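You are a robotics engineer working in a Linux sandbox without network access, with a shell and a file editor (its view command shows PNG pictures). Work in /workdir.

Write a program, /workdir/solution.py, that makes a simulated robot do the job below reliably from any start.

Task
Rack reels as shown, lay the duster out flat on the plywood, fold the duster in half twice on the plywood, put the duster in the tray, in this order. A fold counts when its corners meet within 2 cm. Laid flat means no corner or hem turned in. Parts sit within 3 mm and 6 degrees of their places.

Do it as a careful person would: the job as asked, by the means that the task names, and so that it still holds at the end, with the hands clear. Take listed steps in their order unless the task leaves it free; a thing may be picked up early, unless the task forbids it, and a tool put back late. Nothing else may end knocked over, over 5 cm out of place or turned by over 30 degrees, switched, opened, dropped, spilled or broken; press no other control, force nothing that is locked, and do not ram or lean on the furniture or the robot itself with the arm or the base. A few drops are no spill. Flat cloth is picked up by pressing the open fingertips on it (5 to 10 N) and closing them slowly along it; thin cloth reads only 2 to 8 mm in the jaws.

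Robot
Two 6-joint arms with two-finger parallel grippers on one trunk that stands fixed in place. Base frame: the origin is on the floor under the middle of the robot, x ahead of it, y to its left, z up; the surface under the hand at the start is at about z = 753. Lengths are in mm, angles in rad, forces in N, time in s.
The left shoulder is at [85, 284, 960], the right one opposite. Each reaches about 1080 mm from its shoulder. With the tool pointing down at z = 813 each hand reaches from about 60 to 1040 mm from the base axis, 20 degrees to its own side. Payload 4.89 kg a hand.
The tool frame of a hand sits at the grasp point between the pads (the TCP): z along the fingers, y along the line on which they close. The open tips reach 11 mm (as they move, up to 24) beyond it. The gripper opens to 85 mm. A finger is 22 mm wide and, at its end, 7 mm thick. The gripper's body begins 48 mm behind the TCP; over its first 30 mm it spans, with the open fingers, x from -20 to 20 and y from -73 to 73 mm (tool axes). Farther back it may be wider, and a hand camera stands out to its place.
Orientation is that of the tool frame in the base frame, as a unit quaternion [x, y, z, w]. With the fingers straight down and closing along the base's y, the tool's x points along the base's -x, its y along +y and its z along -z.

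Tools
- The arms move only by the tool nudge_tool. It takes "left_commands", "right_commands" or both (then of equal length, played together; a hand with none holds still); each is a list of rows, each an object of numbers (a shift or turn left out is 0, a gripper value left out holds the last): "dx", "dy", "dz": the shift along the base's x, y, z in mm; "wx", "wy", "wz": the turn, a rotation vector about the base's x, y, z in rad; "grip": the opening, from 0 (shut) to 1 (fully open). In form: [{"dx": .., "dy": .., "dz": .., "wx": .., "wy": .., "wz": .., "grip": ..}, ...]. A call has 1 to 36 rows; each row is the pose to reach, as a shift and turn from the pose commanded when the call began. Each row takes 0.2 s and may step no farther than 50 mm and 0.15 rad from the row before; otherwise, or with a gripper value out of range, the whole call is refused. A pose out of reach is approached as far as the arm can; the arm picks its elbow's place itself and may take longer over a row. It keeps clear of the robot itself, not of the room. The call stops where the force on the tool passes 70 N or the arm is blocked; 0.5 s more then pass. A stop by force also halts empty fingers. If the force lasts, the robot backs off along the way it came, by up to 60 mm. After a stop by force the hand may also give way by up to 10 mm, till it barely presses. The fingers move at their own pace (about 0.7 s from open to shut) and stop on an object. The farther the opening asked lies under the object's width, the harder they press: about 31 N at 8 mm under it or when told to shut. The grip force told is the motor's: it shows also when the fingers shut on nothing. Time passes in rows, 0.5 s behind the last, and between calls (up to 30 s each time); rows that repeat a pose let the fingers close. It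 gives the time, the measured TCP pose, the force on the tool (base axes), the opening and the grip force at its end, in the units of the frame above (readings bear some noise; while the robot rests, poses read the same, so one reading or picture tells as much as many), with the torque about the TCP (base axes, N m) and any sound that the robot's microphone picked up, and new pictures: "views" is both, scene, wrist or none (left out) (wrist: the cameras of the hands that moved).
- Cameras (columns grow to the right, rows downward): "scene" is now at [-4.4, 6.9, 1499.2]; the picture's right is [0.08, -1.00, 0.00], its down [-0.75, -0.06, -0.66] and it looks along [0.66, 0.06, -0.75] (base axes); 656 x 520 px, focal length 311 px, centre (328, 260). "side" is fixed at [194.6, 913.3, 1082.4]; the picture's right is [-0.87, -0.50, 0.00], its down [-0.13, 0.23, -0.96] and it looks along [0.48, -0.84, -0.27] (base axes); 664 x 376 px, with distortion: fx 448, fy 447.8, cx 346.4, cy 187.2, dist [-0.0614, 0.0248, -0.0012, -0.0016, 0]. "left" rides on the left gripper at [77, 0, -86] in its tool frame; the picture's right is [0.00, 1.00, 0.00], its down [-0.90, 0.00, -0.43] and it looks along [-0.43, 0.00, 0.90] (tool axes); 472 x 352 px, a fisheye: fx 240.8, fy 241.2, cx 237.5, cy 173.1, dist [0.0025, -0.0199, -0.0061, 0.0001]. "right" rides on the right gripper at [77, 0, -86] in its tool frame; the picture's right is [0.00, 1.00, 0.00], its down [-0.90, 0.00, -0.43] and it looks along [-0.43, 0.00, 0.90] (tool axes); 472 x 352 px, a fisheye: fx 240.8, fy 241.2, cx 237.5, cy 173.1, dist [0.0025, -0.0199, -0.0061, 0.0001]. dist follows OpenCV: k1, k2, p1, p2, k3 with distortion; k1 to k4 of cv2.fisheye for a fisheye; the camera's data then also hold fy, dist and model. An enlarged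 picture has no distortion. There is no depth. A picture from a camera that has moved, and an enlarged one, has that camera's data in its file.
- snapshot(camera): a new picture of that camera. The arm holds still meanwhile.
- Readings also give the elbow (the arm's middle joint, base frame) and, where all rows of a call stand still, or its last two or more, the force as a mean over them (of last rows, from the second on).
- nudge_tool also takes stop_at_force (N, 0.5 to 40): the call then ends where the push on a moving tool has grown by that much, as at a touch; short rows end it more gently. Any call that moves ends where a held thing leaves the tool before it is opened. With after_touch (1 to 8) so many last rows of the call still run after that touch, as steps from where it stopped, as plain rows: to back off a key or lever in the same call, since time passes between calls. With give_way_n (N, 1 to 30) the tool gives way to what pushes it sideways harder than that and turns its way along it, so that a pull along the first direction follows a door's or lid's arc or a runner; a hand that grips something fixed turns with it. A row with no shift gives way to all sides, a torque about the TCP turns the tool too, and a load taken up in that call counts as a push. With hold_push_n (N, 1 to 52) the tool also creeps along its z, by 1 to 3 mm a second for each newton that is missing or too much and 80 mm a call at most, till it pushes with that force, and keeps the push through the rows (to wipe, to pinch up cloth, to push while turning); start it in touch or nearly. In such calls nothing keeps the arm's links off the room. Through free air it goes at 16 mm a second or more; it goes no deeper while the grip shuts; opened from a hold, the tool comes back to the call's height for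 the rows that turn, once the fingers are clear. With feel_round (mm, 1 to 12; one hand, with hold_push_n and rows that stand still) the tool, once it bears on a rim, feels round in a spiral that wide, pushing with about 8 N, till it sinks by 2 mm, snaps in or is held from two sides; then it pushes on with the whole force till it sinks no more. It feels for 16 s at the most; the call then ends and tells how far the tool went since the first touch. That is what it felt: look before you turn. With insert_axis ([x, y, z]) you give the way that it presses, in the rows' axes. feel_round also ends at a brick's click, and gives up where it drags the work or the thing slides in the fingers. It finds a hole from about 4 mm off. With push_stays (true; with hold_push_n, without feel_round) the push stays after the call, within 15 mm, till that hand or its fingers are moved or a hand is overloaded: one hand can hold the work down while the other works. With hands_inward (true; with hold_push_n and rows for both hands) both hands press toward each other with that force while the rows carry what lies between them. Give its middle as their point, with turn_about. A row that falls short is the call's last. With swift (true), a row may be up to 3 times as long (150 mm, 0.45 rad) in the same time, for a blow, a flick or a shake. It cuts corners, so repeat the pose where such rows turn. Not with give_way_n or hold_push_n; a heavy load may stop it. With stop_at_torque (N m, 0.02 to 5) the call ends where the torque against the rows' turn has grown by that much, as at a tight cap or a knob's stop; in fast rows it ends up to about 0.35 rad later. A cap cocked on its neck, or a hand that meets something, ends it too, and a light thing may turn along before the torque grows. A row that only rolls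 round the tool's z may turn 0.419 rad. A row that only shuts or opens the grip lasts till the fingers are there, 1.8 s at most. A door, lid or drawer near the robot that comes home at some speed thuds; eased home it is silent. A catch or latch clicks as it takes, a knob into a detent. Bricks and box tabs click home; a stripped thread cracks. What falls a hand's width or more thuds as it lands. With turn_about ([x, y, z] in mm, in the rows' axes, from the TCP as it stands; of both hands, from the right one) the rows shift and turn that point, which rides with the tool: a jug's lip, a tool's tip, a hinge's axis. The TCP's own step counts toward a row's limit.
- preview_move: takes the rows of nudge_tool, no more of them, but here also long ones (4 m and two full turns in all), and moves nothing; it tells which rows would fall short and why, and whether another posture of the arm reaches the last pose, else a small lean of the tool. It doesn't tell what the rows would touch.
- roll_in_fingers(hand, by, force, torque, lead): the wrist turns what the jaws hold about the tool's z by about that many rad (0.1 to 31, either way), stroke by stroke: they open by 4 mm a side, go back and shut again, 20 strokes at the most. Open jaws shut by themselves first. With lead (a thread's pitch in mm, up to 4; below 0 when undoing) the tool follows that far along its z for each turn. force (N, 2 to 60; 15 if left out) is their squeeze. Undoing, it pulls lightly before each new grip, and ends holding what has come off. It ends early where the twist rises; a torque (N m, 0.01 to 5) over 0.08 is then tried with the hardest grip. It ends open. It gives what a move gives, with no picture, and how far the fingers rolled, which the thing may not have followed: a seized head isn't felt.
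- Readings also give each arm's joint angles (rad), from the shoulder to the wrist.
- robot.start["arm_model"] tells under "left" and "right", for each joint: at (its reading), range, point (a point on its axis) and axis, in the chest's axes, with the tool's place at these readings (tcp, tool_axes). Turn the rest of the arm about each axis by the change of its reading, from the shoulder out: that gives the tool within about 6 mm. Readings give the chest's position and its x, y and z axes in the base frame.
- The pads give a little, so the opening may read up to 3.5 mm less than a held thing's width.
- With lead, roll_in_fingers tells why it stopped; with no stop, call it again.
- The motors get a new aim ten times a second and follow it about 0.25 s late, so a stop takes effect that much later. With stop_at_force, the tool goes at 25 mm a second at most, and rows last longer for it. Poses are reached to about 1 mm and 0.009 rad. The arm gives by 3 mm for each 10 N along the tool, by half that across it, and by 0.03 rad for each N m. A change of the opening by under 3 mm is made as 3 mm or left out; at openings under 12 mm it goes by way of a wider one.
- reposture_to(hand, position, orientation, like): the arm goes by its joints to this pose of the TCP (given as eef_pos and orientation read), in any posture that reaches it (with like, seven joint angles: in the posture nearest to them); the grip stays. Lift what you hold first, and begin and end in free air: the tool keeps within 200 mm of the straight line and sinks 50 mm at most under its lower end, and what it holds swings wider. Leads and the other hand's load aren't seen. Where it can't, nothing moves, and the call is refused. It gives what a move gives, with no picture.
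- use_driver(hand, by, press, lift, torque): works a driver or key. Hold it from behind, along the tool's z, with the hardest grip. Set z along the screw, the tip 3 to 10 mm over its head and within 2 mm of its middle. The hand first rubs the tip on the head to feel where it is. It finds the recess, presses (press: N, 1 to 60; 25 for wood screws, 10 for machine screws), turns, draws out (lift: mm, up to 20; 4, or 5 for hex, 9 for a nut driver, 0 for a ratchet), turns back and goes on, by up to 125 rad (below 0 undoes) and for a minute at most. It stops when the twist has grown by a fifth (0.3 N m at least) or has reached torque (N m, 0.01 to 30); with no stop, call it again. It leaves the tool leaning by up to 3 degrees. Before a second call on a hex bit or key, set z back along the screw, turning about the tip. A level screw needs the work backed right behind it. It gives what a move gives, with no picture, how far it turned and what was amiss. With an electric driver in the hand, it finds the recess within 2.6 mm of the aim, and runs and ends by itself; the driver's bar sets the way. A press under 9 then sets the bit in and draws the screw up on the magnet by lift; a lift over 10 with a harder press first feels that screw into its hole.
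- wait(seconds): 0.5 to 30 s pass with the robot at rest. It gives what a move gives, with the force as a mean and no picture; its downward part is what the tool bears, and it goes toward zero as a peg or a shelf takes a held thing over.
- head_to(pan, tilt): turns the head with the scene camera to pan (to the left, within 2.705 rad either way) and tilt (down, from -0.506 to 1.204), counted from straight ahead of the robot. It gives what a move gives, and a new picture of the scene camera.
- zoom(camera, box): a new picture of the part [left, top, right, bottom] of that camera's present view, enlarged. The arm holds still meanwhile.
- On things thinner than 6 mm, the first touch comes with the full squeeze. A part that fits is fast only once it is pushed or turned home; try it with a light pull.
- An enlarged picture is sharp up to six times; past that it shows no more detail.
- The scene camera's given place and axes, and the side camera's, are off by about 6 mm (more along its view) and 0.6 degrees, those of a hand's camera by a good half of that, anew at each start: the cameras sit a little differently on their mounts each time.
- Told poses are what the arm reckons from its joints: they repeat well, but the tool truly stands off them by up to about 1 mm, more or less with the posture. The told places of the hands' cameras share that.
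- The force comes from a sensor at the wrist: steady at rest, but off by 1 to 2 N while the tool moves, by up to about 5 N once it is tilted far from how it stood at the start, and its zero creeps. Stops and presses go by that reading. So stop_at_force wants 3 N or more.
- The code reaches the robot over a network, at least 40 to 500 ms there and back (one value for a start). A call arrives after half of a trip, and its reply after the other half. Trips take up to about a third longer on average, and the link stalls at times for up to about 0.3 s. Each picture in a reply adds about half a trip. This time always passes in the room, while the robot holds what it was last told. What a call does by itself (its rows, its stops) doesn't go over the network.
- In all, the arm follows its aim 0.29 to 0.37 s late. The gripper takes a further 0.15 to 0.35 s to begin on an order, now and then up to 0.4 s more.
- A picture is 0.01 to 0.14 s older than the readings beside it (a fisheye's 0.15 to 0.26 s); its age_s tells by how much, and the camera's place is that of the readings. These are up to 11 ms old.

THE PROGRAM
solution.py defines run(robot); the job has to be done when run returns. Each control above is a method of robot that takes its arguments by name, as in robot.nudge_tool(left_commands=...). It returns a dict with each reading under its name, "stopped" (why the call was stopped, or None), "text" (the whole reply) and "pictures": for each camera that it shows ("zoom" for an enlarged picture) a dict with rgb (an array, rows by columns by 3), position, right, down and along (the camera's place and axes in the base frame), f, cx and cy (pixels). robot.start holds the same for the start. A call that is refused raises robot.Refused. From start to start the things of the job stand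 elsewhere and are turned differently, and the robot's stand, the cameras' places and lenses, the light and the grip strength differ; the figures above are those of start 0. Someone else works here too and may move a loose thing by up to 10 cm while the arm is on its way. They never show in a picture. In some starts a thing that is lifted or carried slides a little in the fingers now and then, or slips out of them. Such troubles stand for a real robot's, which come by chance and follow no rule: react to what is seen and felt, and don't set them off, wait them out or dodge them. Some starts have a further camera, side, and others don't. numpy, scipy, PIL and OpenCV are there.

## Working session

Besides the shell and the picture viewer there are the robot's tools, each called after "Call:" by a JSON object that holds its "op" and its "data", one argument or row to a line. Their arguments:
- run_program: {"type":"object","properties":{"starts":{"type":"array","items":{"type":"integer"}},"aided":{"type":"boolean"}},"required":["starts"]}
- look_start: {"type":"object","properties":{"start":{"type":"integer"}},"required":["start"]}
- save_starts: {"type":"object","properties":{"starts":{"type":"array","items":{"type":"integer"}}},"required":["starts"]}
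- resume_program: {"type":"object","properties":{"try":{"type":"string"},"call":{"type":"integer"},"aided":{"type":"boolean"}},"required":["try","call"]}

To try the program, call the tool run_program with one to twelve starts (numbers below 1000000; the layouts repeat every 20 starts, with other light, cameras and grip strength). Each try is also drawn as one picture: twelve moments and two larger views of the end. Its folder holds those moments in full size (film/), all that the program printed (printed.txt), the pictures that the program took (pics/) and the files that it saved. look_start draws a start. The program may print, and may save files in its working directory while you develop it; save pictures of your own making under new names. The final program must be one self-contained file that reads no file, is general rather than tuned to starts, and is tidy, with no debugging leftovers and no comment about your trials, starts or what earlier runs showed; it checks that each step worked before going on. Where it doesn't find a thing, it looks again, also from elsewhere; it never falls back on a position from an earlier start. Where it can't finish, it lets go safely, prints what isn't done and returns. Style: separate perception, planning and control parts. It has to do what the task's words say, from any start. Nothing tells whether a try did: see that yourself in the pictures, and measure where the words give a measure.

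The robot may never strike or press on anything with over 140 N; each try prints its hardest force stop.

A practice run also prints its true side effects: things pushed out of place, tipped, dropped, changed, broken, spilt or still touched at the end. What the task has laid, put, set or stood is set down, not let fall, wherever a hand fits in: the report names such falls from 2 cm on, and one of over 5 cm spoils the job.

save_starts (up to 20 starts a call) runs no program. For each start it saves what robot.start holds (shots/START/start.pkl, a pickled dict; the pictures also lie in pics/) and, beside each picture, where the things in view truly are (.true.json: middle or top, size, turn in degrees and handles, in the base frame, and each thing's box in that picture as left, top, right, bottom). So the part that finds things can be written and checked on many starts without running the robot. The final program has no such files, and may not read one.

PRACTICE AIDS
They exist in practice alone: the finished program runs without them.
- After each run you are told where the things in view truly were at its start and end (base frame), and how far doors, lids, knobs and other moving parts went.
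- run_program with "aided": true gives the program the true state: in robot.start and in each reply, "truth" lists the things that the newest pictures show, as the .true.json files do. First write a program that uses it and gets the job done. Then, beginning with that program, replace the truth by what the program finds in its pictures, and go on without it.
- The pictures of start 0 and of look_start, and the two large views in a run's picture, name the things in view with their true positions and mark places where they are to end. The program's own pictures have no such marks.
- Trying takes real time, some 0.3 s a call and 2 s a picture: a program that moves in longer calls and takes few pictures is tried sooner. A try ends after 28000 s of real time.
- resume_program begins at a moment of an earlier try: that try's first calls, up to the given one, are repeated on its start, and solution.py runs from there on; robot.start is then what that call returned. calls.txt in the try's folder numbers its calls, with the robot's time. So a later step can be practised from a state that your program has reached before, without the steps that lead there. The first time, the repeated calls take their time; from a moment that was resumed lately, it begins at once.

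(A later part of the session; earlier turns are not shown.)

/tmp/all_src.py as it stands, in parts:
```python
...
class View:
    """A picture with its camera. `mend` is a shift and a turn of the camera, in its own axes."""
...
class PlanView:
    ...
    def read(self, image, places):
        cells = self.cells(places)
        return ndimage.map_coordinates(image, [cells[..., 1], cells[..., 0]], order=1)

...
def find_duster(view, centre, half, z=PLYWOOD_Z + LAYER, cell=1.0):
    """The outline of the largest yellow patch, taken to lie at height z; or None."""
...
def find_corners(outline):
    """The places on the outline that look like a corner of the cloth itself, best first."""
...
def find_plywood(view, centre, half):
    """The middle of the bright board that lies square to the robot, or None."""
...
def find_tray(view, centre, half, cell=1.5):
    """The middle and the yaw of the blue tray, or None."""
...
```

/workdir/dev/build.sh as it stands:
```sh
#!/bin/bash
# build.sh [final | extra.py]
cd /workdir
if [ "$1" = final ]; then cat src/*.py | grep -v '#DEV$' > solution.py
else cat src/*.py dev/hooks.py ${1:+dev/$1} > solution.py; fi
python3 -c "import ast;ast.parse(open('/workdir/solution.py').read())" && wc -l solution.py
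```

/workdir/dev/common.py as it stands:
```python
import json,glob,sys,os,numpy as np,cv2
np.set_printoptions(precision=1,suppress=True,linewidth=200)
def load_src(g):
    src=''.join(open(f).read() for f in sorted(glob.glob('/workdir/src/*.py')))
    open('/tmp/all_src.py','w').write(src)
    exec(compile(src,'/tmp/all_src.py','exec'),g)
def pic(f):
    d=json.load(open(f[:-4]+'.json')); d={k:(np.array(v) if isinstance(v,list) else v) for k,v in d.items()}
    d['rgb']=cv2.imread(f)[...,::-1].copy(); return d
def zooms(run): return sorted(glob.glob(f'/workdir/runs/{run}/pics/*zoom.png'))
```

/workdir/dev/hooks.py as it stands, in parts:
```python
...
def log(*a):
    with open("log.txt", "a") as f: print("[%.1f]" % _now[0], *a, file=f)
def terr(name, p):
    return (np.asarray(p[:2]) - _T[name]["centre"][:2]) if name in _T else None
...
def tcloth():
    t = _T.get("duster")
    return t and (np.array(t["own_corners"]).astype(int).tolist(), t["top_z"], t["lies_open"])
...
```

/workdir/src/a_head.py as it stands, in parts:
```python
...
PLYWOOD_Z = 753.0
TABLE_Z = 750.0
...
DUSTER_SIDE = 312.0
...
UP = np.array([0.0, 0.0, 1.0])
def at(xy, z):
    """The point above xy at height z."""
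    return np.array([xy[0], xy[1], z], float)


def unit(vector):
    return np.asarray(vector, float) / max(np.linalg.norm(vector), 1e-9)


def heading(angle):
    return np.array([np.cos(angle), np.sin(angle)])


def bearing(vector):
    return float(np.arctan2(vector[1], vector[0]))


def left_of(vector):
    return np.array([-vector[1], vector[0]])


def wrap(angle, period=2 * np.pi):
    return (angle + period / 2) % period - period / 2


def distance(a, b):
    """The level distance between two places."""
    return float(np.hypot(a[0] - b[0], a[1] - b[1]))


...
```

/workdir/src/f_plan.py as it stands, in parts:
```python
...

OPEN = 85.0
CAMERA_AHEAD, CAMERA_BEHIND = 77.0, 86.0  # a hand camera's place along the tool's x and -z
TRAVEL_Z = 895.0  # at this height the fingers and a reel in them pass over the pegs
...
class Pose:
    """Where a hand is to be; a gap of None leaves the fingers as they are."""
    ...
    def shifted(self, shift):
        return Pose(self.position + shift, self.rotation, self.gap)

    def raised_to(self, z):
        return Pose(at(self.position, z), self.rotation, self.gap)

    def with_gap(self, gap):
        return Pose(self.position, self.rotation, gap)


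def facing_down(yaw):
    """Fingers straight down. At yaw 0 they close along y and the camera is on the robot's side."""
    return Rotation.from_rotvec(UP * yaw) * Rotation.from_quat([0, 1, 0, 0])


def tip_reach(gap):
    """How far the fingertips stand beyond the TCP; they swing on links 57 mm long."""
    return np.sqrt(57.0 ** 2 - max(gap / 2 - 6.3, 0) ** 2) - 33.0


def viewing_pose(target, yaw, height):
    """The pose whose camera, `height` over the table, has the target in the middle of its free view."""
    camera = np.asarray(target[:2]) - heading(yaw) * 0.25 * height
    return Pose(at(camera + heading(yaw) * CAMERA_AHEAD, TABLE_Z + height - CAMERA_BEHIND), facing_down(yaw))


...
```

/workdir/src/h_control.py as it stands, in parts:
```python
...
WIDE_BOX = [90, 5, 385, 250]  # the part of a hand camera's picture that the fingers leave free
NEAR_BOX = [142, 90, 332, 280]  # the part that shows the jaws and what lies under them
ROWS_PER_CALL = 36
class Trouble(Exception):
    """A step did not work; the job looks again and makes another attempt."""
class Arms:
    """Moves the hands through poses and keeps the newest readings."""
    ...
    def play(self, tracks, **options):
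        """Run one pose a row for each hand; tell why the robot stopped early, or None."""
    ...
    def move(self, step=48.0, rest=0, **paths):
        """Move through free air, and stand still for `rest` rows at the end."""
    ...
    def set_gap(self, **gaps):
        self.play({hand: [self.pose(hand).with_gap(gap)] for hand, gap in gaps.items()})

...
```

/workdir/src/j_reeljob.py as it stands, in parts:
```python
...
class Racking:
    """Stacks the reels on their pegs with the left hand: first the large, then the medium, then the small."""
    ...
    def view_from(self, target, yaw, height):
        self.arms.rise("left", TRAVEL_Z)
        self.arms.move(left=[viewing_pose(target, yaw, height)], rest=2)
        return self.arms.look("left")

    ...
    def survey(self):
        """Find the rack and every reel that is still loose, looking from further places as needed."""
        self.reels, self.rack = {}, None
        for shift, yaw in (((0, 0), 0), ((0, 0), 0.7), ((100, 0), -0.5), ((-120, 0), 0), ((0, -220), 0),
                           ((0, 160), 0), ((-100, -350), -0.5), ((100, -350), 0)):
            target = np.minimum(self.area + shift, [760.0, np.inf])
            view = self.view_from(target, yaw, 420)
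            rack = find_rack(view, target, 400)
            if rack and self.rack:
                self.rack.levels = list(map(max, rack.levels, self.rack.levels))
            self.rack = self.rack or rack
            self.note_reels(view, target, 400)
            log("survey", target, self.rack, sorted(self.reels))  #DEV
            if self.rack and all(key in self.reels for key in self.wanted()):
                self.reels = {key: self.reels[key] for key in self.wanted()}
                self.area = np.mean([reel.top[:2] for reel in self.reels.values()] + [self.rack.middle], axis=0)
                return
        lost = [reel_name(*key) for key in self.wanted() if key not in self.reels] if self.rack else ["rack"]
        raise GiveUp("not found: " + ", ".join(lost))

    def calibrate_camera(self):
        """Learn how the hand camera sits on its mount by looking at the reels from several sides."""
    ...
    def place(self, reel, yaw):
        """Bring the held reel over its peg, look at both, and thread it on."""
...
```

```bash
cd /workdir && cat > src/g_clothplan.py <<'E'
# ======================================================================================
# Planning: the duster
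# ======================================================================================

HEAP, FLAT, HALVED, QUARTERED, STOWED = range(5)
SIDES = {"left": 1, "right": -1}
P = dict(skew=5.0, short1=0.0, back=5.0, skew2=0.0, grip2=0.46, z2=23.0, lean2=-0.6)  #DEV


@dataclass
class Pinch:
    """A way to take up cloth: the open fingertips press on it and close along `inward`."""
    tip: np.ndarray  # where the inner fingertip comes down
    inward: np.ndarray
    side: int  # the sign of the tool's y along `inward`
    span: float  # the opening at first
    bite: tuple = (1.5, 9.0)  # the openings that tell of a good hold
    drag: float = 0.0  # the inner fingertip's share in the closing
    scoop: float = 0.0  # how far the outer fingertip keeps under the inner one, to get under a thick edge

    def pose(self, tip, gap, lean=0.0):
        """The hand with its inner fingertip at `tip`; a positive lean takes the wrist outward."""
        along = at(self.inward * np.sin(lean), -np.cos(lean))
        across = at(self.inward * np.cos(lean), np.sin(lean))
        axes = np.column_stack([np.cross(across * self.side, along), across * self.side, along])
        return Pose(tip - along * tip_reach(gap) - across * gap / 2, Rotation.from_matrix(axes), gap)

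    def lean(self, gap):
        return np.arcsin(min(self.scoop / gap, 0.52))

    def closed_to(self, gap):
        return self.pose(self.tip - at(self.inward, 0) * self.drag * (self.span - gap), gap, self.lean(gap))

    def closing(self):
        """The rows of a slow closing, which ends with the full squeeze."""
        last = 0.8 * self.bite[1]
        gaps = np.linspace(self.span, last, int((self.span - last) / 3.5) + 1)[1:]
        track = [self.closed_to(gap).with_gap(gap if gap > 12 else 0.0) for gap in gaps]
        return track + [track[-1].with_gap(0.0)] * 2

    def swing(self, hand, gap, goal, lean=-0.6, height=100.0):
        """The path that takes the held edge over in an arch, until the inner fingertip is at `goal`."""
        start = self.tip + hand.position - self.closed_to(gap).position
        path = []
        for share in np.linspace(0, 1, 9)[1:]:
            tip = start + (goal - start) * (1 - np.cos(np.pi * share)) / 2 + UP * height * np.sin(np.pi * share)
            path.append(self.pose(tip, gap, self.lean(gap) * (1 - share) + lean * share).with_gap(None))
        return path


def corner_pinch(corner, side):
    return Pinch(at(corner.place + corner.inward * 57, PLYWOOD_Z + 3), corner.inward, side, 50.0, (1.5, 11.0), 0.5)


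def plan_corner_pair(corners, outline):
    """Pinches for two neighbouring corners, and which way along x to lay the cloth out; or None."""
    plans = []
    for pair in itertools.combinations([corner for corner in corners[:5] if corner.doubt < 1.3], 2):
        right, left = sorted(pair, key=lambda corner: corner.place[1])
        chord = unit(left.place - right.place)
        yaws = [bearing(-left.inward) - np.pi / 2, bearing(right.inward) - np.pi / 2]
        turn = np.abs(wrap(np.array(yaws))).max()
        if 190 < distance(left.place, right.place) < DUSTER_SIDE + 20 and chord[1] > 0.45 and turn < 2.0:
            sense = np.sign((outline.middle - left.place) @ left_of(chord))
            pinches = {"left": corner_pinch(left, -1), "right": corner_pinch(right, 1)}
            plans.append((left.doubt + right.doubt + 0.2 * turn, pinches, sense))
    return min(plans, key=lambda plan: plan[0])[1:] if plans else None


def laying_paths(middle, sense):
    """The paths on which two hands hang the cloth up by its corners, and on which they trail it out flat."""
    def paths(waypoints):
        return {hand: [Pose(at(middle + [sense * ahead, side * 120], PLYWOOD_Z + height), facing_down(0))
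                       for ahead, height in waypoints] for hand, side in SIDES.items()}

    return (paths([(0, 347), (-150, 327)]),
            paths([(-140, 292), (-110, 247), (0, 137), (100, 62), (125, 47), (128, 30)]))


def plan_first_fold(corners):
    """For each hand, the pinch by a far corner and the place by the near corner that it is taken to."""
    near_left, near_right, far_right, far_left = corners
    inward = unit(near_left + near_right - far_left - far_right)
    plan = {}
    for hand, far, near in (("left", far_left, near_left), ("right", far_right, near_right)):
        to_middle = left_of(inward) * SIDES[hand] * 20
        pinch = Pinch(at(far + to_middle + inward * 30, PLYWOOD_Z + 3), inward, SIDES[hand], 38.0)
        plan[hand] = pinch, at(near + to_middle * 1.2 - inward * (30 + P["short1"]) + left_of(inward) * P["skew"], PLYWOOD_Z + 13)
    return plan


def plan_second_fold(corners):
    """For the nearer hand, the pinch on the left edge and the place by the right edge that it is taken to."""
    near_left, near_right, far_right, far_left = corners
    inward = unit(near_right + far_right - near_left - far_left)
    start, end = (near + (far - near) * P["grip2"] for near, far in ((near_left, far_left), (near_right, far_right)))
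    pinch = Pinch(at(start + inward * 30, PLYWOOD_Z + 6), inward, -1, 38.0, (5.0, 13.0), scoop=7.0)
    hand = "left" if corners[:, 1].mean() > 0 else "right"
    return {hand: (pinch, at(end - inward * (30 + P["back"]) + left_of(inward) * P["skew2"], PLYWOOD_Z + P["z2"]))}


def packet_pinch(corners):
    """The pinch across the middle of the folded duster that takes up all four layers."""
    near_left, near_right, far_right, far_left = corners
    inward = unit(near_left + near_right - far_left - far_right)
    return Pinch(at(corners.mean(axis=0) + inward * 40, PLYWOOD_Z + 14), inward, -1, 80.0, (12.0, 32.0), 0.5)
E
python3 - <<'E'
import re
p='/workdir/src/f_plan.py'; s=open(p).read()
s=s.replace('''def viewing_pose(target, yaw, height):
    """The pose whose camera, `height` over the table, has the target in the middle of its free view."""
    camera = np.asarray(target[:2]) - heading(yaw) * 0.25 * height
    return Pose(at(camera + heading(yaw) * CAMERA_AHEAD, TABLE_Z + height - CAMERA_BEHIND), facing_down(yaw))
''','''def viewing_pose(hand, target, yaw, height, slant=0.25):
    """The pose within reach whose camera, `height` over the table, has the target a little ahead of it."""
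    z = TABLE_Z + height - CAMERA_BEHIND
    foot = np.array([60.0, 420.0 * SIDES[hand]])  # where the arm's upright axis stands
    offset = np.asarray(target[:2]) + heading(yaw) * (CAMERA_AHEAD - slant * height) - foot
    reach = 100 + np.sqrt(805.0 ** 2 - (z - 718) ** 2)
    return Pose(at(foot + unit(offset) * min(np.linalg.norm(offset), reach), z), facing_down(yaw))


def resting_pose(hand):
    """Out of the other arm's way and out of the cameras' view."""
    return Pose(np.array([450.0, 480.0 * SIDES[hand], 1080.0]), facing_down(0), OPEN)
''')
s=s.replace('''OPEN = 85.0
''','''SIDES = {"left": 1, "right": -1}
OPEN = 85.0
''')
open(p,'w').write(s)
p='/workdir/src/g_clothplan.py'; s=open(p).read()
s=s.replace('''SIDES = {"left": 1, "right": -1}
''','')
open(p,'w').write(s)
p='/workdir/src/j_reeljob.py'; s=open(p).read()
s=s.replace('''        self.arms.move(left=[viewing_pose(target, yaw, height)], rest=2)
''','''        gap = None if self.taken_from else OPEN
        self.arms.move(left=[viewing_pose("left", target, yaw, height).with_gap(gap)], rest=2)
''').replace("target = np.minimum(self.area + shift, [760.0, np.inf])","target = self.area + shift")
open(p,'w').write(s)
p='/workdir/src/h_control.py'; s=open(p).read()
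s=s.replace('''NEAR_BOX =''','''CLOSE_BOX = [110, 0, 365, 215]  # the part that shows what lies straight under the camera
NEAR_BOX =''')
s=s.rstrip('\n')+'''

    def withdraw(self, **goals):
        """Lift both empty hands clear, then take each to its goal or else to its resting pose."""
        paths = {}
        for hand in SIDES:
            pose = self.pose(hand)
            paths[hand] = [pose.raised_to(max(pose.position[2], TRAVEL_Z)), goals.get(hand) or resting_pose(hand)]
        self.move(rest=2, **paths)

    def holds(self, hand, pinch):
        return pinch.bite[0] < self.gap(hand) < pinch.bite[1]

    def take_up(self, pinches, push=7.0):
        """Press the open fingertips on the cloth and close them along it."""
        opened = {hand: pinch.closed_to(pinch.span) for hand, pinch in pinches.items()}
        self.withdraw_to({hand: pose.raised_to(TRAVEL_Z) for hand, pose in opened.items()})
        self.move(step=30, **{hand: [pose.shifted(UP * 14)] for hand, pose in opened.items()})
        self.play({hand: [self.pose(hand)] * 7 for hand in pinches}, hold_push_n=push)
        tracks = {hand: [pose.shifted(UP * (self.pose(hand).position - opened[hand].position))
                         for pose in pinch.closing()] for hand, pinch in pinches.items()}
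        log("pressed", {hand: self.pose(hand).position - opened[hand].position for hand in pinches})  #DEV
        count = max(map(len, tracks.values()))
        self.play({hand: (track + track[-1:] * count)[:count] for hand, track in tracks.items()}, hold_push_n=push)
        log("closed", {hand: self.gap(hand) for hand in pinches})  #DEV
        if not all(self.holds(hand, pinch) for hand, pinch in pinches.items()):
            raise Trouble("the fingers did not take up the cloth as planned")


'''
s=s.replace('''    def withdraw(self, **goals):''','''    def travel(self, rest=0, **goals):''').replace("self.move(rest=2, **paths)","self.move(rest=rest, **paths)").replace("self.withdraw_to({hand: pose.raised_to(TRAVEL_Z) for hand, pose in opened.items()})","self.travel(**{hand: pose.raised_to(TRAVEL_Z) for hand, pose in opened.items()})")
open(p,'w').write(s)
E
cat > src/k_clothjob.py <<'E'
# ======================================================================================
# The job: spreading, folding and stowing the duster
# ======================================================================================

class Folding:
    """Takes the duster from a heap to the tray, and judges by its outline how far each step got."""

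    def __init__(self, arms):
        self.arms = arms
        self.stage = HEAP
        self.board = self.place = None

    def run(self):
        self.find_things()
        outline = self.look()
        for step in (self.spread, self.fold_first, self.fold_second, self.stow):
            step(outline)
            self.stage += 1
            outline = self.look()

    def find_things(self):
        arms = self.arms
        arms.travel()
        view = View(arms.robot.snapshot(camera="scene")["pictures"]["scene"])
        self.place = find_duster(view, [650, 0], 600, 770, 3.0).middle
        self.board = find_plywood(view, self.place, 420)
        self.tray = find_tray(view, [650, 0], 700, 3.0)[0]
        log("things", self.place, self.board, self.tray)  #DEV

    def view_from(self, hand, target, height, slant=0.25, box=WIDE_BOX):
        self.arms.travel(rest=2, **{hand: viewing_pose(hand, target, 0.0, height, slant).with_gap(OPEN)})
        return self.arms.look(hand, box)

    def look(self):
        view = self.view_from("left" if self.stage < STOWED else "right", self.place, 430)
        outline = find_duster(view, self.place, 300, PLYWOOD_Z + (5, 5, 11, 22, 22)[self.stage])
        self.place = outline.middle
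        C = outline.corners()  #DEV
        log("look", self.stage, "area %.3f" % (outline.area / 312 ** 2), "sides", np.linalg.norm(C - np.roll(C, -1, 0), axis=1), "diag", np.linalg.norm(C[:2] - C[2:], axis=1), C.round().astype(int).tolist())  #DEV
        log("TRUE", self.stage, tcloth())  #DEV
        return outline

    def spread(self, outline):
        arms = self.arms
        outline = find_duster(self.view_from("left", self.place, 330, 0.12, CLOSE_BOX), self.place, 240)
        corners = find_corners(outline)
        log("corners", [(c.place, round(c.doubt, 2)) for c in corners[:4]])  #DEV
        pinches, sense = plan_corner_pair(corners, outline)
        arms.take_up(pinches)
        self.place = self.board + [-15.0, -15.0]
        hanging, laying = laying_paths(self.place, sense)
        arms.move(step=25, rest=3, **{hand: [arms.pose(hand).shifted(UP * 70)] + hanging[hand] for hand in SIDES})
        log("hanging", arms.gap("left"), arms.gap("right"), arms.reading["left_force"], arms.reading["right_force"])  #DEV
        arms.move(step=20, **laying)
        arms.set_gap(left=40.0, right=40.0)

    def fold_first(self, outline):
        self.fold(plan_first_fold(outline.corners()))
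        self.place = self.place - [78, 0]

    def fold_second(self, outline):
        self.fold(plan_second_fold(outline.corners()))
        self.place = self.place - [0, 78]

    def fold(self, plan):
        arms = self.arms
        arms.take_up({hand: pinch for hand, (pinch, _) in plan.items()})
        arms.move(step=28, **{hand: pinch.swing(arms.pose(hand), arms.gap(hand), goal) for hand, (pinch, goal) in plan.items()})
        arms.set_gap(**{hand: arms.gap(hand) + 21 for hand in plan})
        arms.move(step=30, **{hand: [arms.pose(hand).shifted(at(pinch.inward * 42, 35))] for hand, (pinch, _) in plan.items()})

    def stow(self, outline):
        arms = self.arms
        tray, yaw = find_tray(self.view_from("right", self.tray, 400), self.tray, 260)
        log("tray", tray, yaw, terr("tray", tray))  #DEV
        pinch = packet_pinch(outline.corners())
        arms.take_up({"right": pinch}, push=10.0)
        held = arms.pose("right")
        turn = Rotation.from_rotvec(UP * wrap(yaw - bearing(pinch.inward), np.pi / 2))
        seat = Pose(at(tray, held.position[2] + 3), turn * held.rotation)
        arms.move(step=25, right=[held.shifted(UP * 110), seat.shifted(UP * 110)])
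        arms.move(step=15, right=[seat])
        gap = arms.gap("right")
        arms.play({"right": [seat.shifted(UP * (tip_reach(wider) - tip_reach(gap))).with_gap(wider)
                             for wider in np.arange(gap + 5, 81, 5)]})
        self.place = tray


E
cat > src/z_run.py <<'E'
def run(robot):
    arms = Arms(robot)
    arms.travel(left=arms.pose("left"))
    Racking(arms).run()
    Folding(arms).run()
    arms.travel()


E
cat > dev/x_cloth.py <<'E'
def _dev(robot):
    arms = Arms(robot)
    arms.travel(left=arms.pose("left"))
    r = Racking(arms); r.survey(); r.calibrate_camera()
    Folding(arms).run()
E
dev/build.sh x_cloth.py; cd dev; cat > t5.py <<'E'
from common import *
load_src(globals())
for s in [1,4,6,7,8,9,12,15,16,19]:
    run=f'015_start{s}'; T=json.load(open(f'/workdir/runs/{run}/truth.json'))
    o=find_duster(View(pic(zooms(run)[5])),T['duster']['centre'],230); pin,sense=plan_corner_pair(find_corners(o),o)
    print(s,sense,[(p.tip,(p.closed_to(50).rotation*facing_down(0).inv()).as_rotvec()) for p in pin.values()])
C=np.array([[500,200],[500,-112],[812,-112],[812,200.]])
for pl in plan_first_fold(C),plan_second_fold(np.array([[500,200],[500,-112],[656,-112],[656,200.]])):
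  for h,(p,g) in pl.items():
    c=p.closing(); print(h,p.tip,g,len(c),c[-1].position,(c[-1].rotation*facing_down(0).inv()).as_rotvec(),p.swing(c[-1],5,g)[-1].position)
p=packet_pinch(C); print((p.closed_to(80).rotation*facing_down(0).inv()).as_rotvec(),[round(x.gap) for x in p.closing()])
E
python3 t5.py
```

```text
1177 solution.py
1 1.0 [(array([695.5,  61.1, 756. ]), array([-0. ,  0. ,  0.2])), (array([699.1, -84.2, 756. ]), array([0. , 0. , 0.2]))]
4 1.0 [(array([705.9, 131.4, 756. ]), array([-0. ,  0. ,  0.5])), (array([777.1, -15.5, 756. ]), array([0. , 0. , 0.6]))]
6 1.0 [(array([776. , -53.4, 756. ]), array([-0. ,  0. ,  0.2])), (array([ 793.6, -204.6,  756. ]), array([0. , 0. , 0.3]))]
7 1.0 [(array([731.4,  74.9, 756. ]), array([-0. ,  0. ,  0.2])), (array([751.2, -69.7, 756. ]), array([0. , 0. , 0.3]))]
8 1.0 [(array([581. ,  80.6, 756. ]), array([-0. ,  0. ,  0.3])), (array([615.9, -65. , 756. ]), array([0. , 0. , 0.7]))]
9 1.0 [(array([629.2,  -7.6, 756. ]), array([-0. ,  0. ,  0.6])), (array([ 692. , -132.3,  756. ]), array([0. , 0. , 0.4]))]
12 1.0 [(array([609.9,  10.5, 756. ]), array([-0. ,  0. ,  0.6])), (array([ 680.3, -115. ,  756. ]), array([0. , 0. , 0.8]))]
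15 1.0 [(array([684.3,  78.9, 756. ]), array([-0. ,  0. ,  0.8])), (array([754.4, -45.2, 756. ]), array([0. , 0. , 0.7]))]
16 1.0 [(array([676.3,  -1.6, 756. ]), array([-0.,  0.,  0.])), (array([ 646.3, -146.7,  756. ]), array([ 0.,  0., -0.]))]
19 1.0 [(array([702.2, 132.9, 756. ]), array([-0. ,  0. ,  0.7])), (array([778.9,  12.3, 756. ]), array([0. , 0. , 0.7]))]
left [782. 180. 756.] [530. 171. 766.] 10 [785.6 180.  780. ] [-0.  -0.   1.6] [518.5 171.  787.2]
right [782. -92. 756.] [530. -93. 766.] 10 [785.6 -92.  780. ] [ 0.   0.  -1.6] [518.5 -93.  787.2]
left [571.8 170.  759. ] [571.8 -77.  776. ] 9 [571.8 186.9 776.8] [-0.5  0.   0. ] [571.8 -88.5 797.2]
[ 0.   0.  -1.6] [76, 73, 69, 65, 62, 58, 55, 51, 47, 44, 40, 36, 33, 29, 26, 0, 0]
```

Call:
{"op": "run_program", "data": {
  "starts": [0,6,7,11,13,16],
  "aided": true
}}

```text
start 0: the program ran to its end; ended at 133 s after 54 calls; force stops 0; side effects: none; picture: runs/017_start0/film.png
truly, at the start (base frame, mm): reel rack middle [814.0, 392.0, 795.0], turned 85.0 degrees; large red reel middle [680.0, 369.0, 762.0], turned -77.0 degrees; large green reel middle [678.0, 286.0, 762.0], turned -169.0 degrees; large blue reel middle [671.0, 478.0, 762.0], turned -104.0 degrees; medium red reel middle [599.0, 299.0, 762.0], turned -101.0 degrees; medium green reel middle [498.0, 451.0, 762.0], turned -20.0 degrees; medium blue reel middle [556.0, 372.0, 762.0], turned 31.0 degrees; small red reel middle [507.0, 516.0, 762.0], turned 79.0 degrees; small green reel middle [595.0, 459.0, 762.0], turned 118.0 degrees; small blue reel middle [480.0, 329.0, 762.0], turned -114.0 degrees; duster middle [712.0, 77.0, 771.0], its own corners [[668.0, 107.0, 756.0], [689.0, 0.0, 756.0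], [818.0, -20.0, 758.0], [689.0, 206.0, 757.0]], 36% lying open; plywood top [655.0, 40.0, 753.0], turned -90.0 degrees; tray top [578.0, -302.0, 754.0], turned -90.0 degrees; tray middle [578.0, -302.0, 765.0], turned -90.0 degrees
truly, at the end (base frame, mm): reel rack middle [814.0, 392.0, 795.0], turned 85.0 degrees; large red reel middle [680.0, 369.0, 762.0], turned -77.0 degrees; large green reel middle [678.0, 286.0, 762.0], turned -169.0 degrees; large blue reel middle [671.0, 478.0, 762.0], turned -104.0 degrees; medium red reel middle [599.0, 299.0, 762.0], turned -101.0 degrees; medium green reel middle [498.0, 451.0, 762.0], turned -20.0 degrees; medium blue reel middle [556.0, 372.0, 762.0], turned 31.0 degrees; small red reel middle [507.0, 516.0, 762.0], turned 79.0 degrees; small green reel middle [595.0, 459.0, 762.0], turned 118.0 degrees; small blue reel middle [480.0, 329.0, 762.0], turned -114.0 degrees; duster middle [573.0, -306.0, 769.0], its own corners [[510.0, -376.0, 768.0], [540.0, -378.0, 757.0], [541.0, -385.0, 760.0], [510.0, -385.0, 760.0]], 24% lying open; plywood top [655.0, 40.0, 753.0], turned -90.0 degrees; tray top [578.0, -302.0, 754.0], turned -90.0 degrees; tray middle [578.0, -302.0, 765.0], turned -90.0 degrees; plug middle [716.0, -445.0, 768.0], turned 67.0 degrees; casing middle [755.0, -414.0, 762.0], turned 27.0 degrees
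  File "solution.py", line 1063, in view_from
    self.arms.travel(rest=2, **{hand: viewing_pose(hand, target, 0.0, height, slant).with_gap(OPEN)})
    ~~~~~~~~~~~~~~~~^^^^^^^^^^^^^^^^^^^^^^^^^^^^^^^^^^^^^^^^^^^^^^^^^^^^^^^^^^^^^^^^^^^^^^^^^^^^^^^^^
  File "solution.py", line 834, in travel
    self.move(rest=rest, **paths)
    ~~~~~~~~~^^^^^^^^^^^^^^^^^^^^
  File "solution.py", line 811, in move
    raise Trouble(f"a move was cut short: {stopped}")
<run_path>.Trouble: a move was cut short: stopped in row 3 (right hand): the held thing left the tool; the commanded pose is now the measured one

start 6: the program ran to its end; ended at 159 s after 55 calls; force stops 0; side effects: none; picture: runs/017_start6/film.png
truly, at the start (base frame, mm): reel rack middle [810.0, 194.0, 797.0], turned -98.0 degrees; large red reel middle [445.0, 281.0, 762.0], turned -31.0 degrees; large green reel middle [642.0, 168.0, 762.0], turned -92.0 degrees; large blue reel middle [598.0, 355.0, 762.0], turned 10.0 degrees; medium red reel middle [545.0, 127.0, 762.0], turned -144.0 degrees; medium green reel middle [692.0, 265.0, 762.0], turned 172.0 degrees; medium blue reel middle [545.0, 236.0, 762.0], turned -143.0 degrees; small red reel middle [490.0, 390.0, 762.0], turned 52.0 degrees; small green reel middle [724.0, 378.0, 762.0], turned -28.0 degrees; small blue reel middle [460.0, 171.0, 762.0], turned -57.0 degrees; duster middle [751.0, -142.0, 771.0], its own corners [[703.0, -99.0, 756.0], [703.0, -211.0, 756.0], [808.0, -257.0, 758.0], [763.0, -2.0, 762.0]], 36% lying open; plywood top [655.0, -110.0, 753.0], turned -90.0 degrees; tray top [578.0, -452.0, 754.0], turned -90.0 degrees; tray middle [578.0, -452.0, 765.0], turned -90.0 degrees; shard middle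 [808.0, -476.0, 757.0], turned 147.0 degrees; shard middle [783.0, -516.0, 754.0], turned 168.0 degrees
truly, at the end (base frame, mm): reel rack middle [810.0, 194.0, 797.0], turned -98.0 degrees; large red reel middle [445.0, 281.0, 762.0], turned -31.0 degrees; large green reel middle [642.0, 168.0, 762.0], turned -92.0 degrees; large blue reel middle [598.0, 355.0, 762.0], turned 10.0 degrees; medium red reel middle [545.0, 127.0, 762.0], turned -144.0 degrees; medium green reel middle [692.0, 265.0, 762.0], turned 172.0 degrees; medium blue reel middle [545.0, 236.0, 762.0], turned -143.0 degrees; small red reel middle [490.0, 390.0, 762.0], turned 52.0 degrees; small green reel middle [724.0, 378.0, 762.0], turned -28.0 degrees; small blue reel middle [460.0, 171.0, 762.0], turned -57.0 degrees; duster middle [590.0, -452.0, 774.0], its own corners [[527.0, -511.0, 767.0], [577.0, -528.0, 758.0], [620.0, -521.0, 781.0], [568.0, -528.0, 779.0]], 20% lying open; plywood top [655.0, -110.0, 753.0], turned -90.0 degrees; tray top [578.0, -452.0, 754.0], turned -90.0 degrees; tray middle [578.0, -452.0, 765.0], turned -90.0 degrees; plug middle [716.0, -595.0, 768.0], turned 67.0 degrees; wire coil middle [778.0, -598.0, 800.0], turned -83.0 degrees

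start 7: the program ran to its end; ended at 146 s after 55 calls; force stops 0; side effects: none; picture: runs/017_start7/film.png
truly, at the start (base frame, mm): reel rack middle [743.0, 297.0, 795.0], turned 88.0 degrees; large red reel middle [625.0, 305.0, 762.0], turned -119.0 degrees; large green reel middle [584.0, 200.0, 762.0], turned -57.0 degrees; large blue reel middle [636.0, 417.0, 762.0], turned -7.0 degrees; medium red reel middle [472.0, 404.0, 762.0], turned -54.0 degrees; medium green reel middle [543.0, 439.0, 762.0], turned -96.0 degrees; medium blue reel middle [841.0, 285.0, 762.0], turned 47.0 degrees; small red reel middle [550.0, 315.0, 762.0], turned -114.0 degrees; small green reel middle [485.0, 244.0, 762.0], turned 23.0 degrees; small blue reel middle [494.0, 167.0, 763.0], turned -39.0 degrees; duster middle [711.0, -9.0, 771.0], its own corners [[673.0, 35.0, 756.0], [668.0, -77.0, 759.0], [769.0, -127.0, 757.0], [720.0, 129.0, 757.0]], 36% lying open; plywood top [655.0, -60.0, 753.0], turned -90.0 degrees; tray top [563.0, -404.0, 754.0], turned -88.0 degrees; tray middle [563.0, -404.0, 765.0], turned -88.0 degrees; leaflet middle [997.0, 193.0, 883.0], turned -90.0 degrees
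truly, at the end (base frame, mm): reel rack middle [743.0, 297.0, 795.0], turned 88.0 degrees; large red reel middle [625.0, 305.0, 762.0], turned -119.0 degrees; large green reel middle [584.0, 200.0, 762.0], turned -57.0 degrees; large blue reel middle [636.0, 417.0, 762.0], turned -7.0 degrees; medium red reel middle [472.0, 404.0, 762.0], turned -54.0 degrees; medium green reel middle [543.0, 439.0, 762.0], turned -96.0 degrees; medium blue reel middle [841.0, 285.0, 762.0], turned 47.0 degrees; small red reel middle [550.0, 315.0, 762.0], turned -114.0 degrees; small green reel middle [485.0, 244.0, 762.0], turned 23.0 degrees; small blue reel middle [494.0, 167.0, 763.0], turned -39.0 degrees; duster middle [559.0, -404.0, 773.0], its own corners [[487.0, -456.0, 787.0], [526.0, -373.0, 762.0], [482.0, -437.0, 773.0], [481.0, -446.0, 782.0]], 21% lying open; plywood top [655.0, -60.0, 753.0], turned -90.0 degrees; tray top [563.0, -404.0, 754.0], turned -88.0 degrees; tray middle [563.0, -404.0, 765.0], turned -88.0 degrees; plug middle [716.0, -545.0, 768.0], turned 67.0 degrees; wire coil middle [778.0, -548.0, 800.0], turned -83.0 degrees

start 11: the program ran to its end; ended at 148 s after 55 calls; force stops 0; side effects: none; picture: runs/017_start11/film.png
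truly, at the start (base frame, mm): reel rack middle [840.0, 302.0, 795.0], turned -104.0 degrees; large red reel middle [716.0, 294.0, 762.0], turned -59.0 degrees; large green reel middle [698.0, 204.0, 762.0], turned -101.0 degrees; large blue reel middle [719.0, 400.0, 762.0], turned 87.0 degrees; medium red reel middle [588.0, 212.0, 762.0], turned 64.0 degrees; medium green reel middle [592.0, 369.0, 762.0], turned 22.0 degrees; medium blue reel middle [624.0, 284.0, 762.0], turned -102.0 degrees; small red reel middle [523.0, 380.0, 762.0], turned -33.0 degrees; small green reel middle [651.0, 442.0, 762.0], turned 111.0 degrees; small blue reel middle [543.0, 287.0, 762.0], turned 58.0 degrees; duster middle [727.0, -50.0, 770.0], its own corners [[702.0, 0.0, 756.0], [670.0, -106.0, 758.0], [752.0, -187.0, 759.0], [799.0, 80.0, 757.0]], 39% lying open; plywood top [705.0, -60.0, 753.0], turned -90.0 degrees; tray top [628.0, -402.0, 754.0], turned -90.0 degrees; tray middle [628.0, -402.0, 765.0], turned -90.0 degrees; shard middle [858.0, -426.0, 757.0], turned 147.0 degrees
truly, at the end (base frame, mm): reel rack middle [840.0, 302.0, 795.0], turned -104.0 degrees; large red reel middle [716.0, 294.0, 762.0], turned -59.0 degrees; large green reel middle [698.0, 204.0, 762.0], turned -101.0 degrees; large blue reel middle [719.0, 400.0, 762.0], turned 87.0 degrees; medium red reel middle [588.0, 212.0, 762.0], turned 64.0 degrees; medium green reel middle [592.0, 369.0, 762.0], turned 22.0 degrees; medium blue reel middle [624.0, 284.0, 762.0], turned -102.0 degrees; small red reel middle [523.0, 380.0, 762.0], turned -33.0 degrees; small green reel middle [651.0, 442.0, 762.0], turned 111.0 degrees; small blue reel middle [543.0, 287.0, 762.0], turned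 58.0 degrees; duster middle [629.0, -404.0, 770.0], its own corners [[566.0, -474.0, 769.0], [615.0, -474.0, 758.0], [575.0, -485.0, 757.0], [569.0, -488.0, 766.0]], 24% lying open; plywood top [705.0, -60.0, 753.0], turned -90.0 degrees; tray top [628.0, -402.0, 754.0], turned -90.0 degrees; tray middle [628.0, -402.0, 765.0], turned -90.0 degrees; plug middle [766.0, -545.0, 768.0], turned 67.0 degrees; wire coil middle [828.0, -548.0, 800.0], turned -83.0 degrees

start 13: the program ran to its end; ended at 147 s after 55 calls; force stops 0; side effects: none; picture: runs/017_start13/film.png
truly, at the start (base frame, mm): reel rack middle [804.0, 438.0, 795.0], turned -90.0 degrees; large red reel middle [624.0, 399.0, 762.0], turned 102.0 degrees; large green reel middle [531.0, 352.0, 762.0], turned -171.0 degrees; large blue reel middle [712.0, 412.0, 762.0], turned -160.0 degrees; medium red reel middle [544.0, 585.0, 762.0], turned 88.0 degrees; medium green reel middle [551.0, 512.0, 762.0], turned 55.0 degrees; medium blue reel middle [884.0, 401.0, 762.0], turned -116.0 degrees; small red reel middle [693.0, 570.0, 762.0], turned 137.0 degrees; small green reel middle [556.0, 434.0, 762.0], turned -77.0 degrees; small blue reel middle [698.0, 322.0, 762.0], turned 85.0 degrees; duster middle [778.0, 54.0, 771.0], its own corners [[737.0, 102.0, 756.0], [729.0, -10.0, 756.0], [833.0, -74.0, 757.0], [814.0, 189.0, 757.0]], 37% lying open; plywood top [705.0, 90.0, 753.0], turned -90.0 degrees; tray top [624.0, -263.0, 754.0], turned -90.0 degrees; tray middle [624.0, -263.0, 765.0], turned -90.0 degrees
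truly, at the end (base frame, mm): reel rack middle [804.0, 438.0, 795.0], turned -90.0 degrees; large red reel middle [624.0, 399.0, 762.0], turned 102.0 degrees; large green reel middle [531.0, 352.0, 762.0], turned -171.0 degrees; large blue reel middle [712.0, 412.0, 762.0], turned -160.0 degrees; medium red reel middle [544.0, 585.0, 762.0], turned 88.0 degrees; medium green reel middle [551.0, 512.0, 762.0], turned 55.0 degrees; medium blue reel middle [884.0, 401.0, 762.0], turned -116.0 degrees; small red reel middle [693.0, 570.0, 762.0], turned 137.0 degrees; small green reel middle [556.0, 434.0, 762.0], turned -77.0 degrees; small blue reel middle [698.0, 322.0, 762.0], turned 85.0 degrees; duster middle [620.0, -265.0, 769.0], its own corners [[547.0, -332.0, 773.0], [550.0, -331.0, 757.0], [556.0, -342.0, 762.0], [550.0, -344.0, 769.0]], 24% lying open; plywood top [705.0, 90.0, 753.0], turned -90.0 degrees; tray top [624.0, -263.0, 754.0], turned -90.0 degrees; tray middle [624.0, -263.0, 765.0], turned -90.0 degrees; plug middle [766.0, -395.0, 768.0], turned 67.0 degrees; wire coil middle [828.0, -398.0, 800.0], turned -83.0 degrees

start 16: the program ran to its end; ended at 55 s after 21 calls; force stops 0; side effects: duster is still touched; picture: runs/017_start16/film.png
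truly, at the start (base frame, mm): reel rack middle [694.0, 244.0, 795.0], turned -91.0 degrees; large red reel middle [576.0, 286.0, 762.0], turned -9.0 degrees; large green reel middle [555.0, 159.0, 762.0], turned -86.0 degrees; large blue reel middle [593.0, 368.0, 762.0], turned 79.0 degrees; medium red reel middle [467.0, 299.0, 762.0], turned -166.0 degrees; medium green reel middle [797.0, 331.0, 762.0], turned -14.0 degrees; medium blue reel middle [788.0, 199.0, 762.0], turned -75.0 degrees; small red reel middle [519.0, 387.0, 762.0], turned -13.0 degrees; small green reel middle [427.0, 237.0, 762.0], turned 101.0 degrees; small blue reel middle [445.0, 144.0, 762.0], turned 46.0 degrees; duster middle [624.0, -72.0, 771.0], its own corners [[602.0, -22.0, 756.0], [556.0, -119.0, 756.0], [641.0, -203.0, 757.0], [672.0, 53.0, 757.0]], 35% lying open; plywood top [605.0, -110.0, 753.0], turned -90.0 degrees; tray top [528.0, -452.0, 754.0], turned -90.0 degrees; tray middle [528.0, -452.0, 765.0], turned -90.0 degrees
truly, at the end (base frame, mm): reel rack middle [694.0, 244.0, 795.0], turned -91.0 degrees; large red reel middle [576.0, 286.0, 762.0], turned -9.0 degrees; large green reel middle [555.0, 159.0, 762.0], turned -86.0 degrees; large blue reel middle [593.0, 368.0, 762.0], turned 79.0 degrees; medium red reel middle [467.0, 299.0, 762.0], turned -166.0 degrees; medium green reel middle [797.0, 331.0, 762.0], turned -14.0 degrees; medium blue reel middle [788.0, 199.0, 762.0], turned -75.0 degrees; small red reel middle [519.0, 387.0, 762.0], turned -13.0 degrees; small green reel middle [427.0, 237.0, 762.0], turned 101.0 degrees; small blue reel middle [445.0, 144.0, 762.0], turned 46.0 degrees; duster middle [623.0, -71.0, 769.0], its own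 corners [[602.0, -22.0, 756.0], [555.0, -119.0, 756.0], [646.0, -213.0, 757.0], [673.0, 30.0, 754.0]], 35% lying open; plywood top [605.0, -110.0, 753.0], turned -90.0 degrees; tray top [528.0, -452.0, 754.0], turned -90.0 degrees; leaflet middle [949.0, 145.0, 883.0], turned -90.0 degrees; tray middle [528.0, -452.0, 765.0], turned -90.0 degrees; shard middle [758.0, -476.0, 757.0], turned 147.0 degrees
Traceback (most recent call last):
  File "solution.py", line 1169, in run
    try: _dev(_Spy(robot))
         ~~~~^^^^^^^^^^^^^
  File "solution.py", line 1177, in _dev
    Folding(arms).run()
    ~~~~~~~~~~~~~~~~~^^
  File "solution.py", line 1049, in run
    step(outline)
    ~~~~^^^^^^^^^
  File "solution.py", line 1081, in spread
    arms.take_up(pinches)
    ~~~~~~~~~~~~^^^^^^^^^
  File "solution.py", line 852, in take_up
    raise Trouble("the fingers did not take up the cloth as planned")
<run_path>.Trouble: the fingers did not take up the cloth as planned
```

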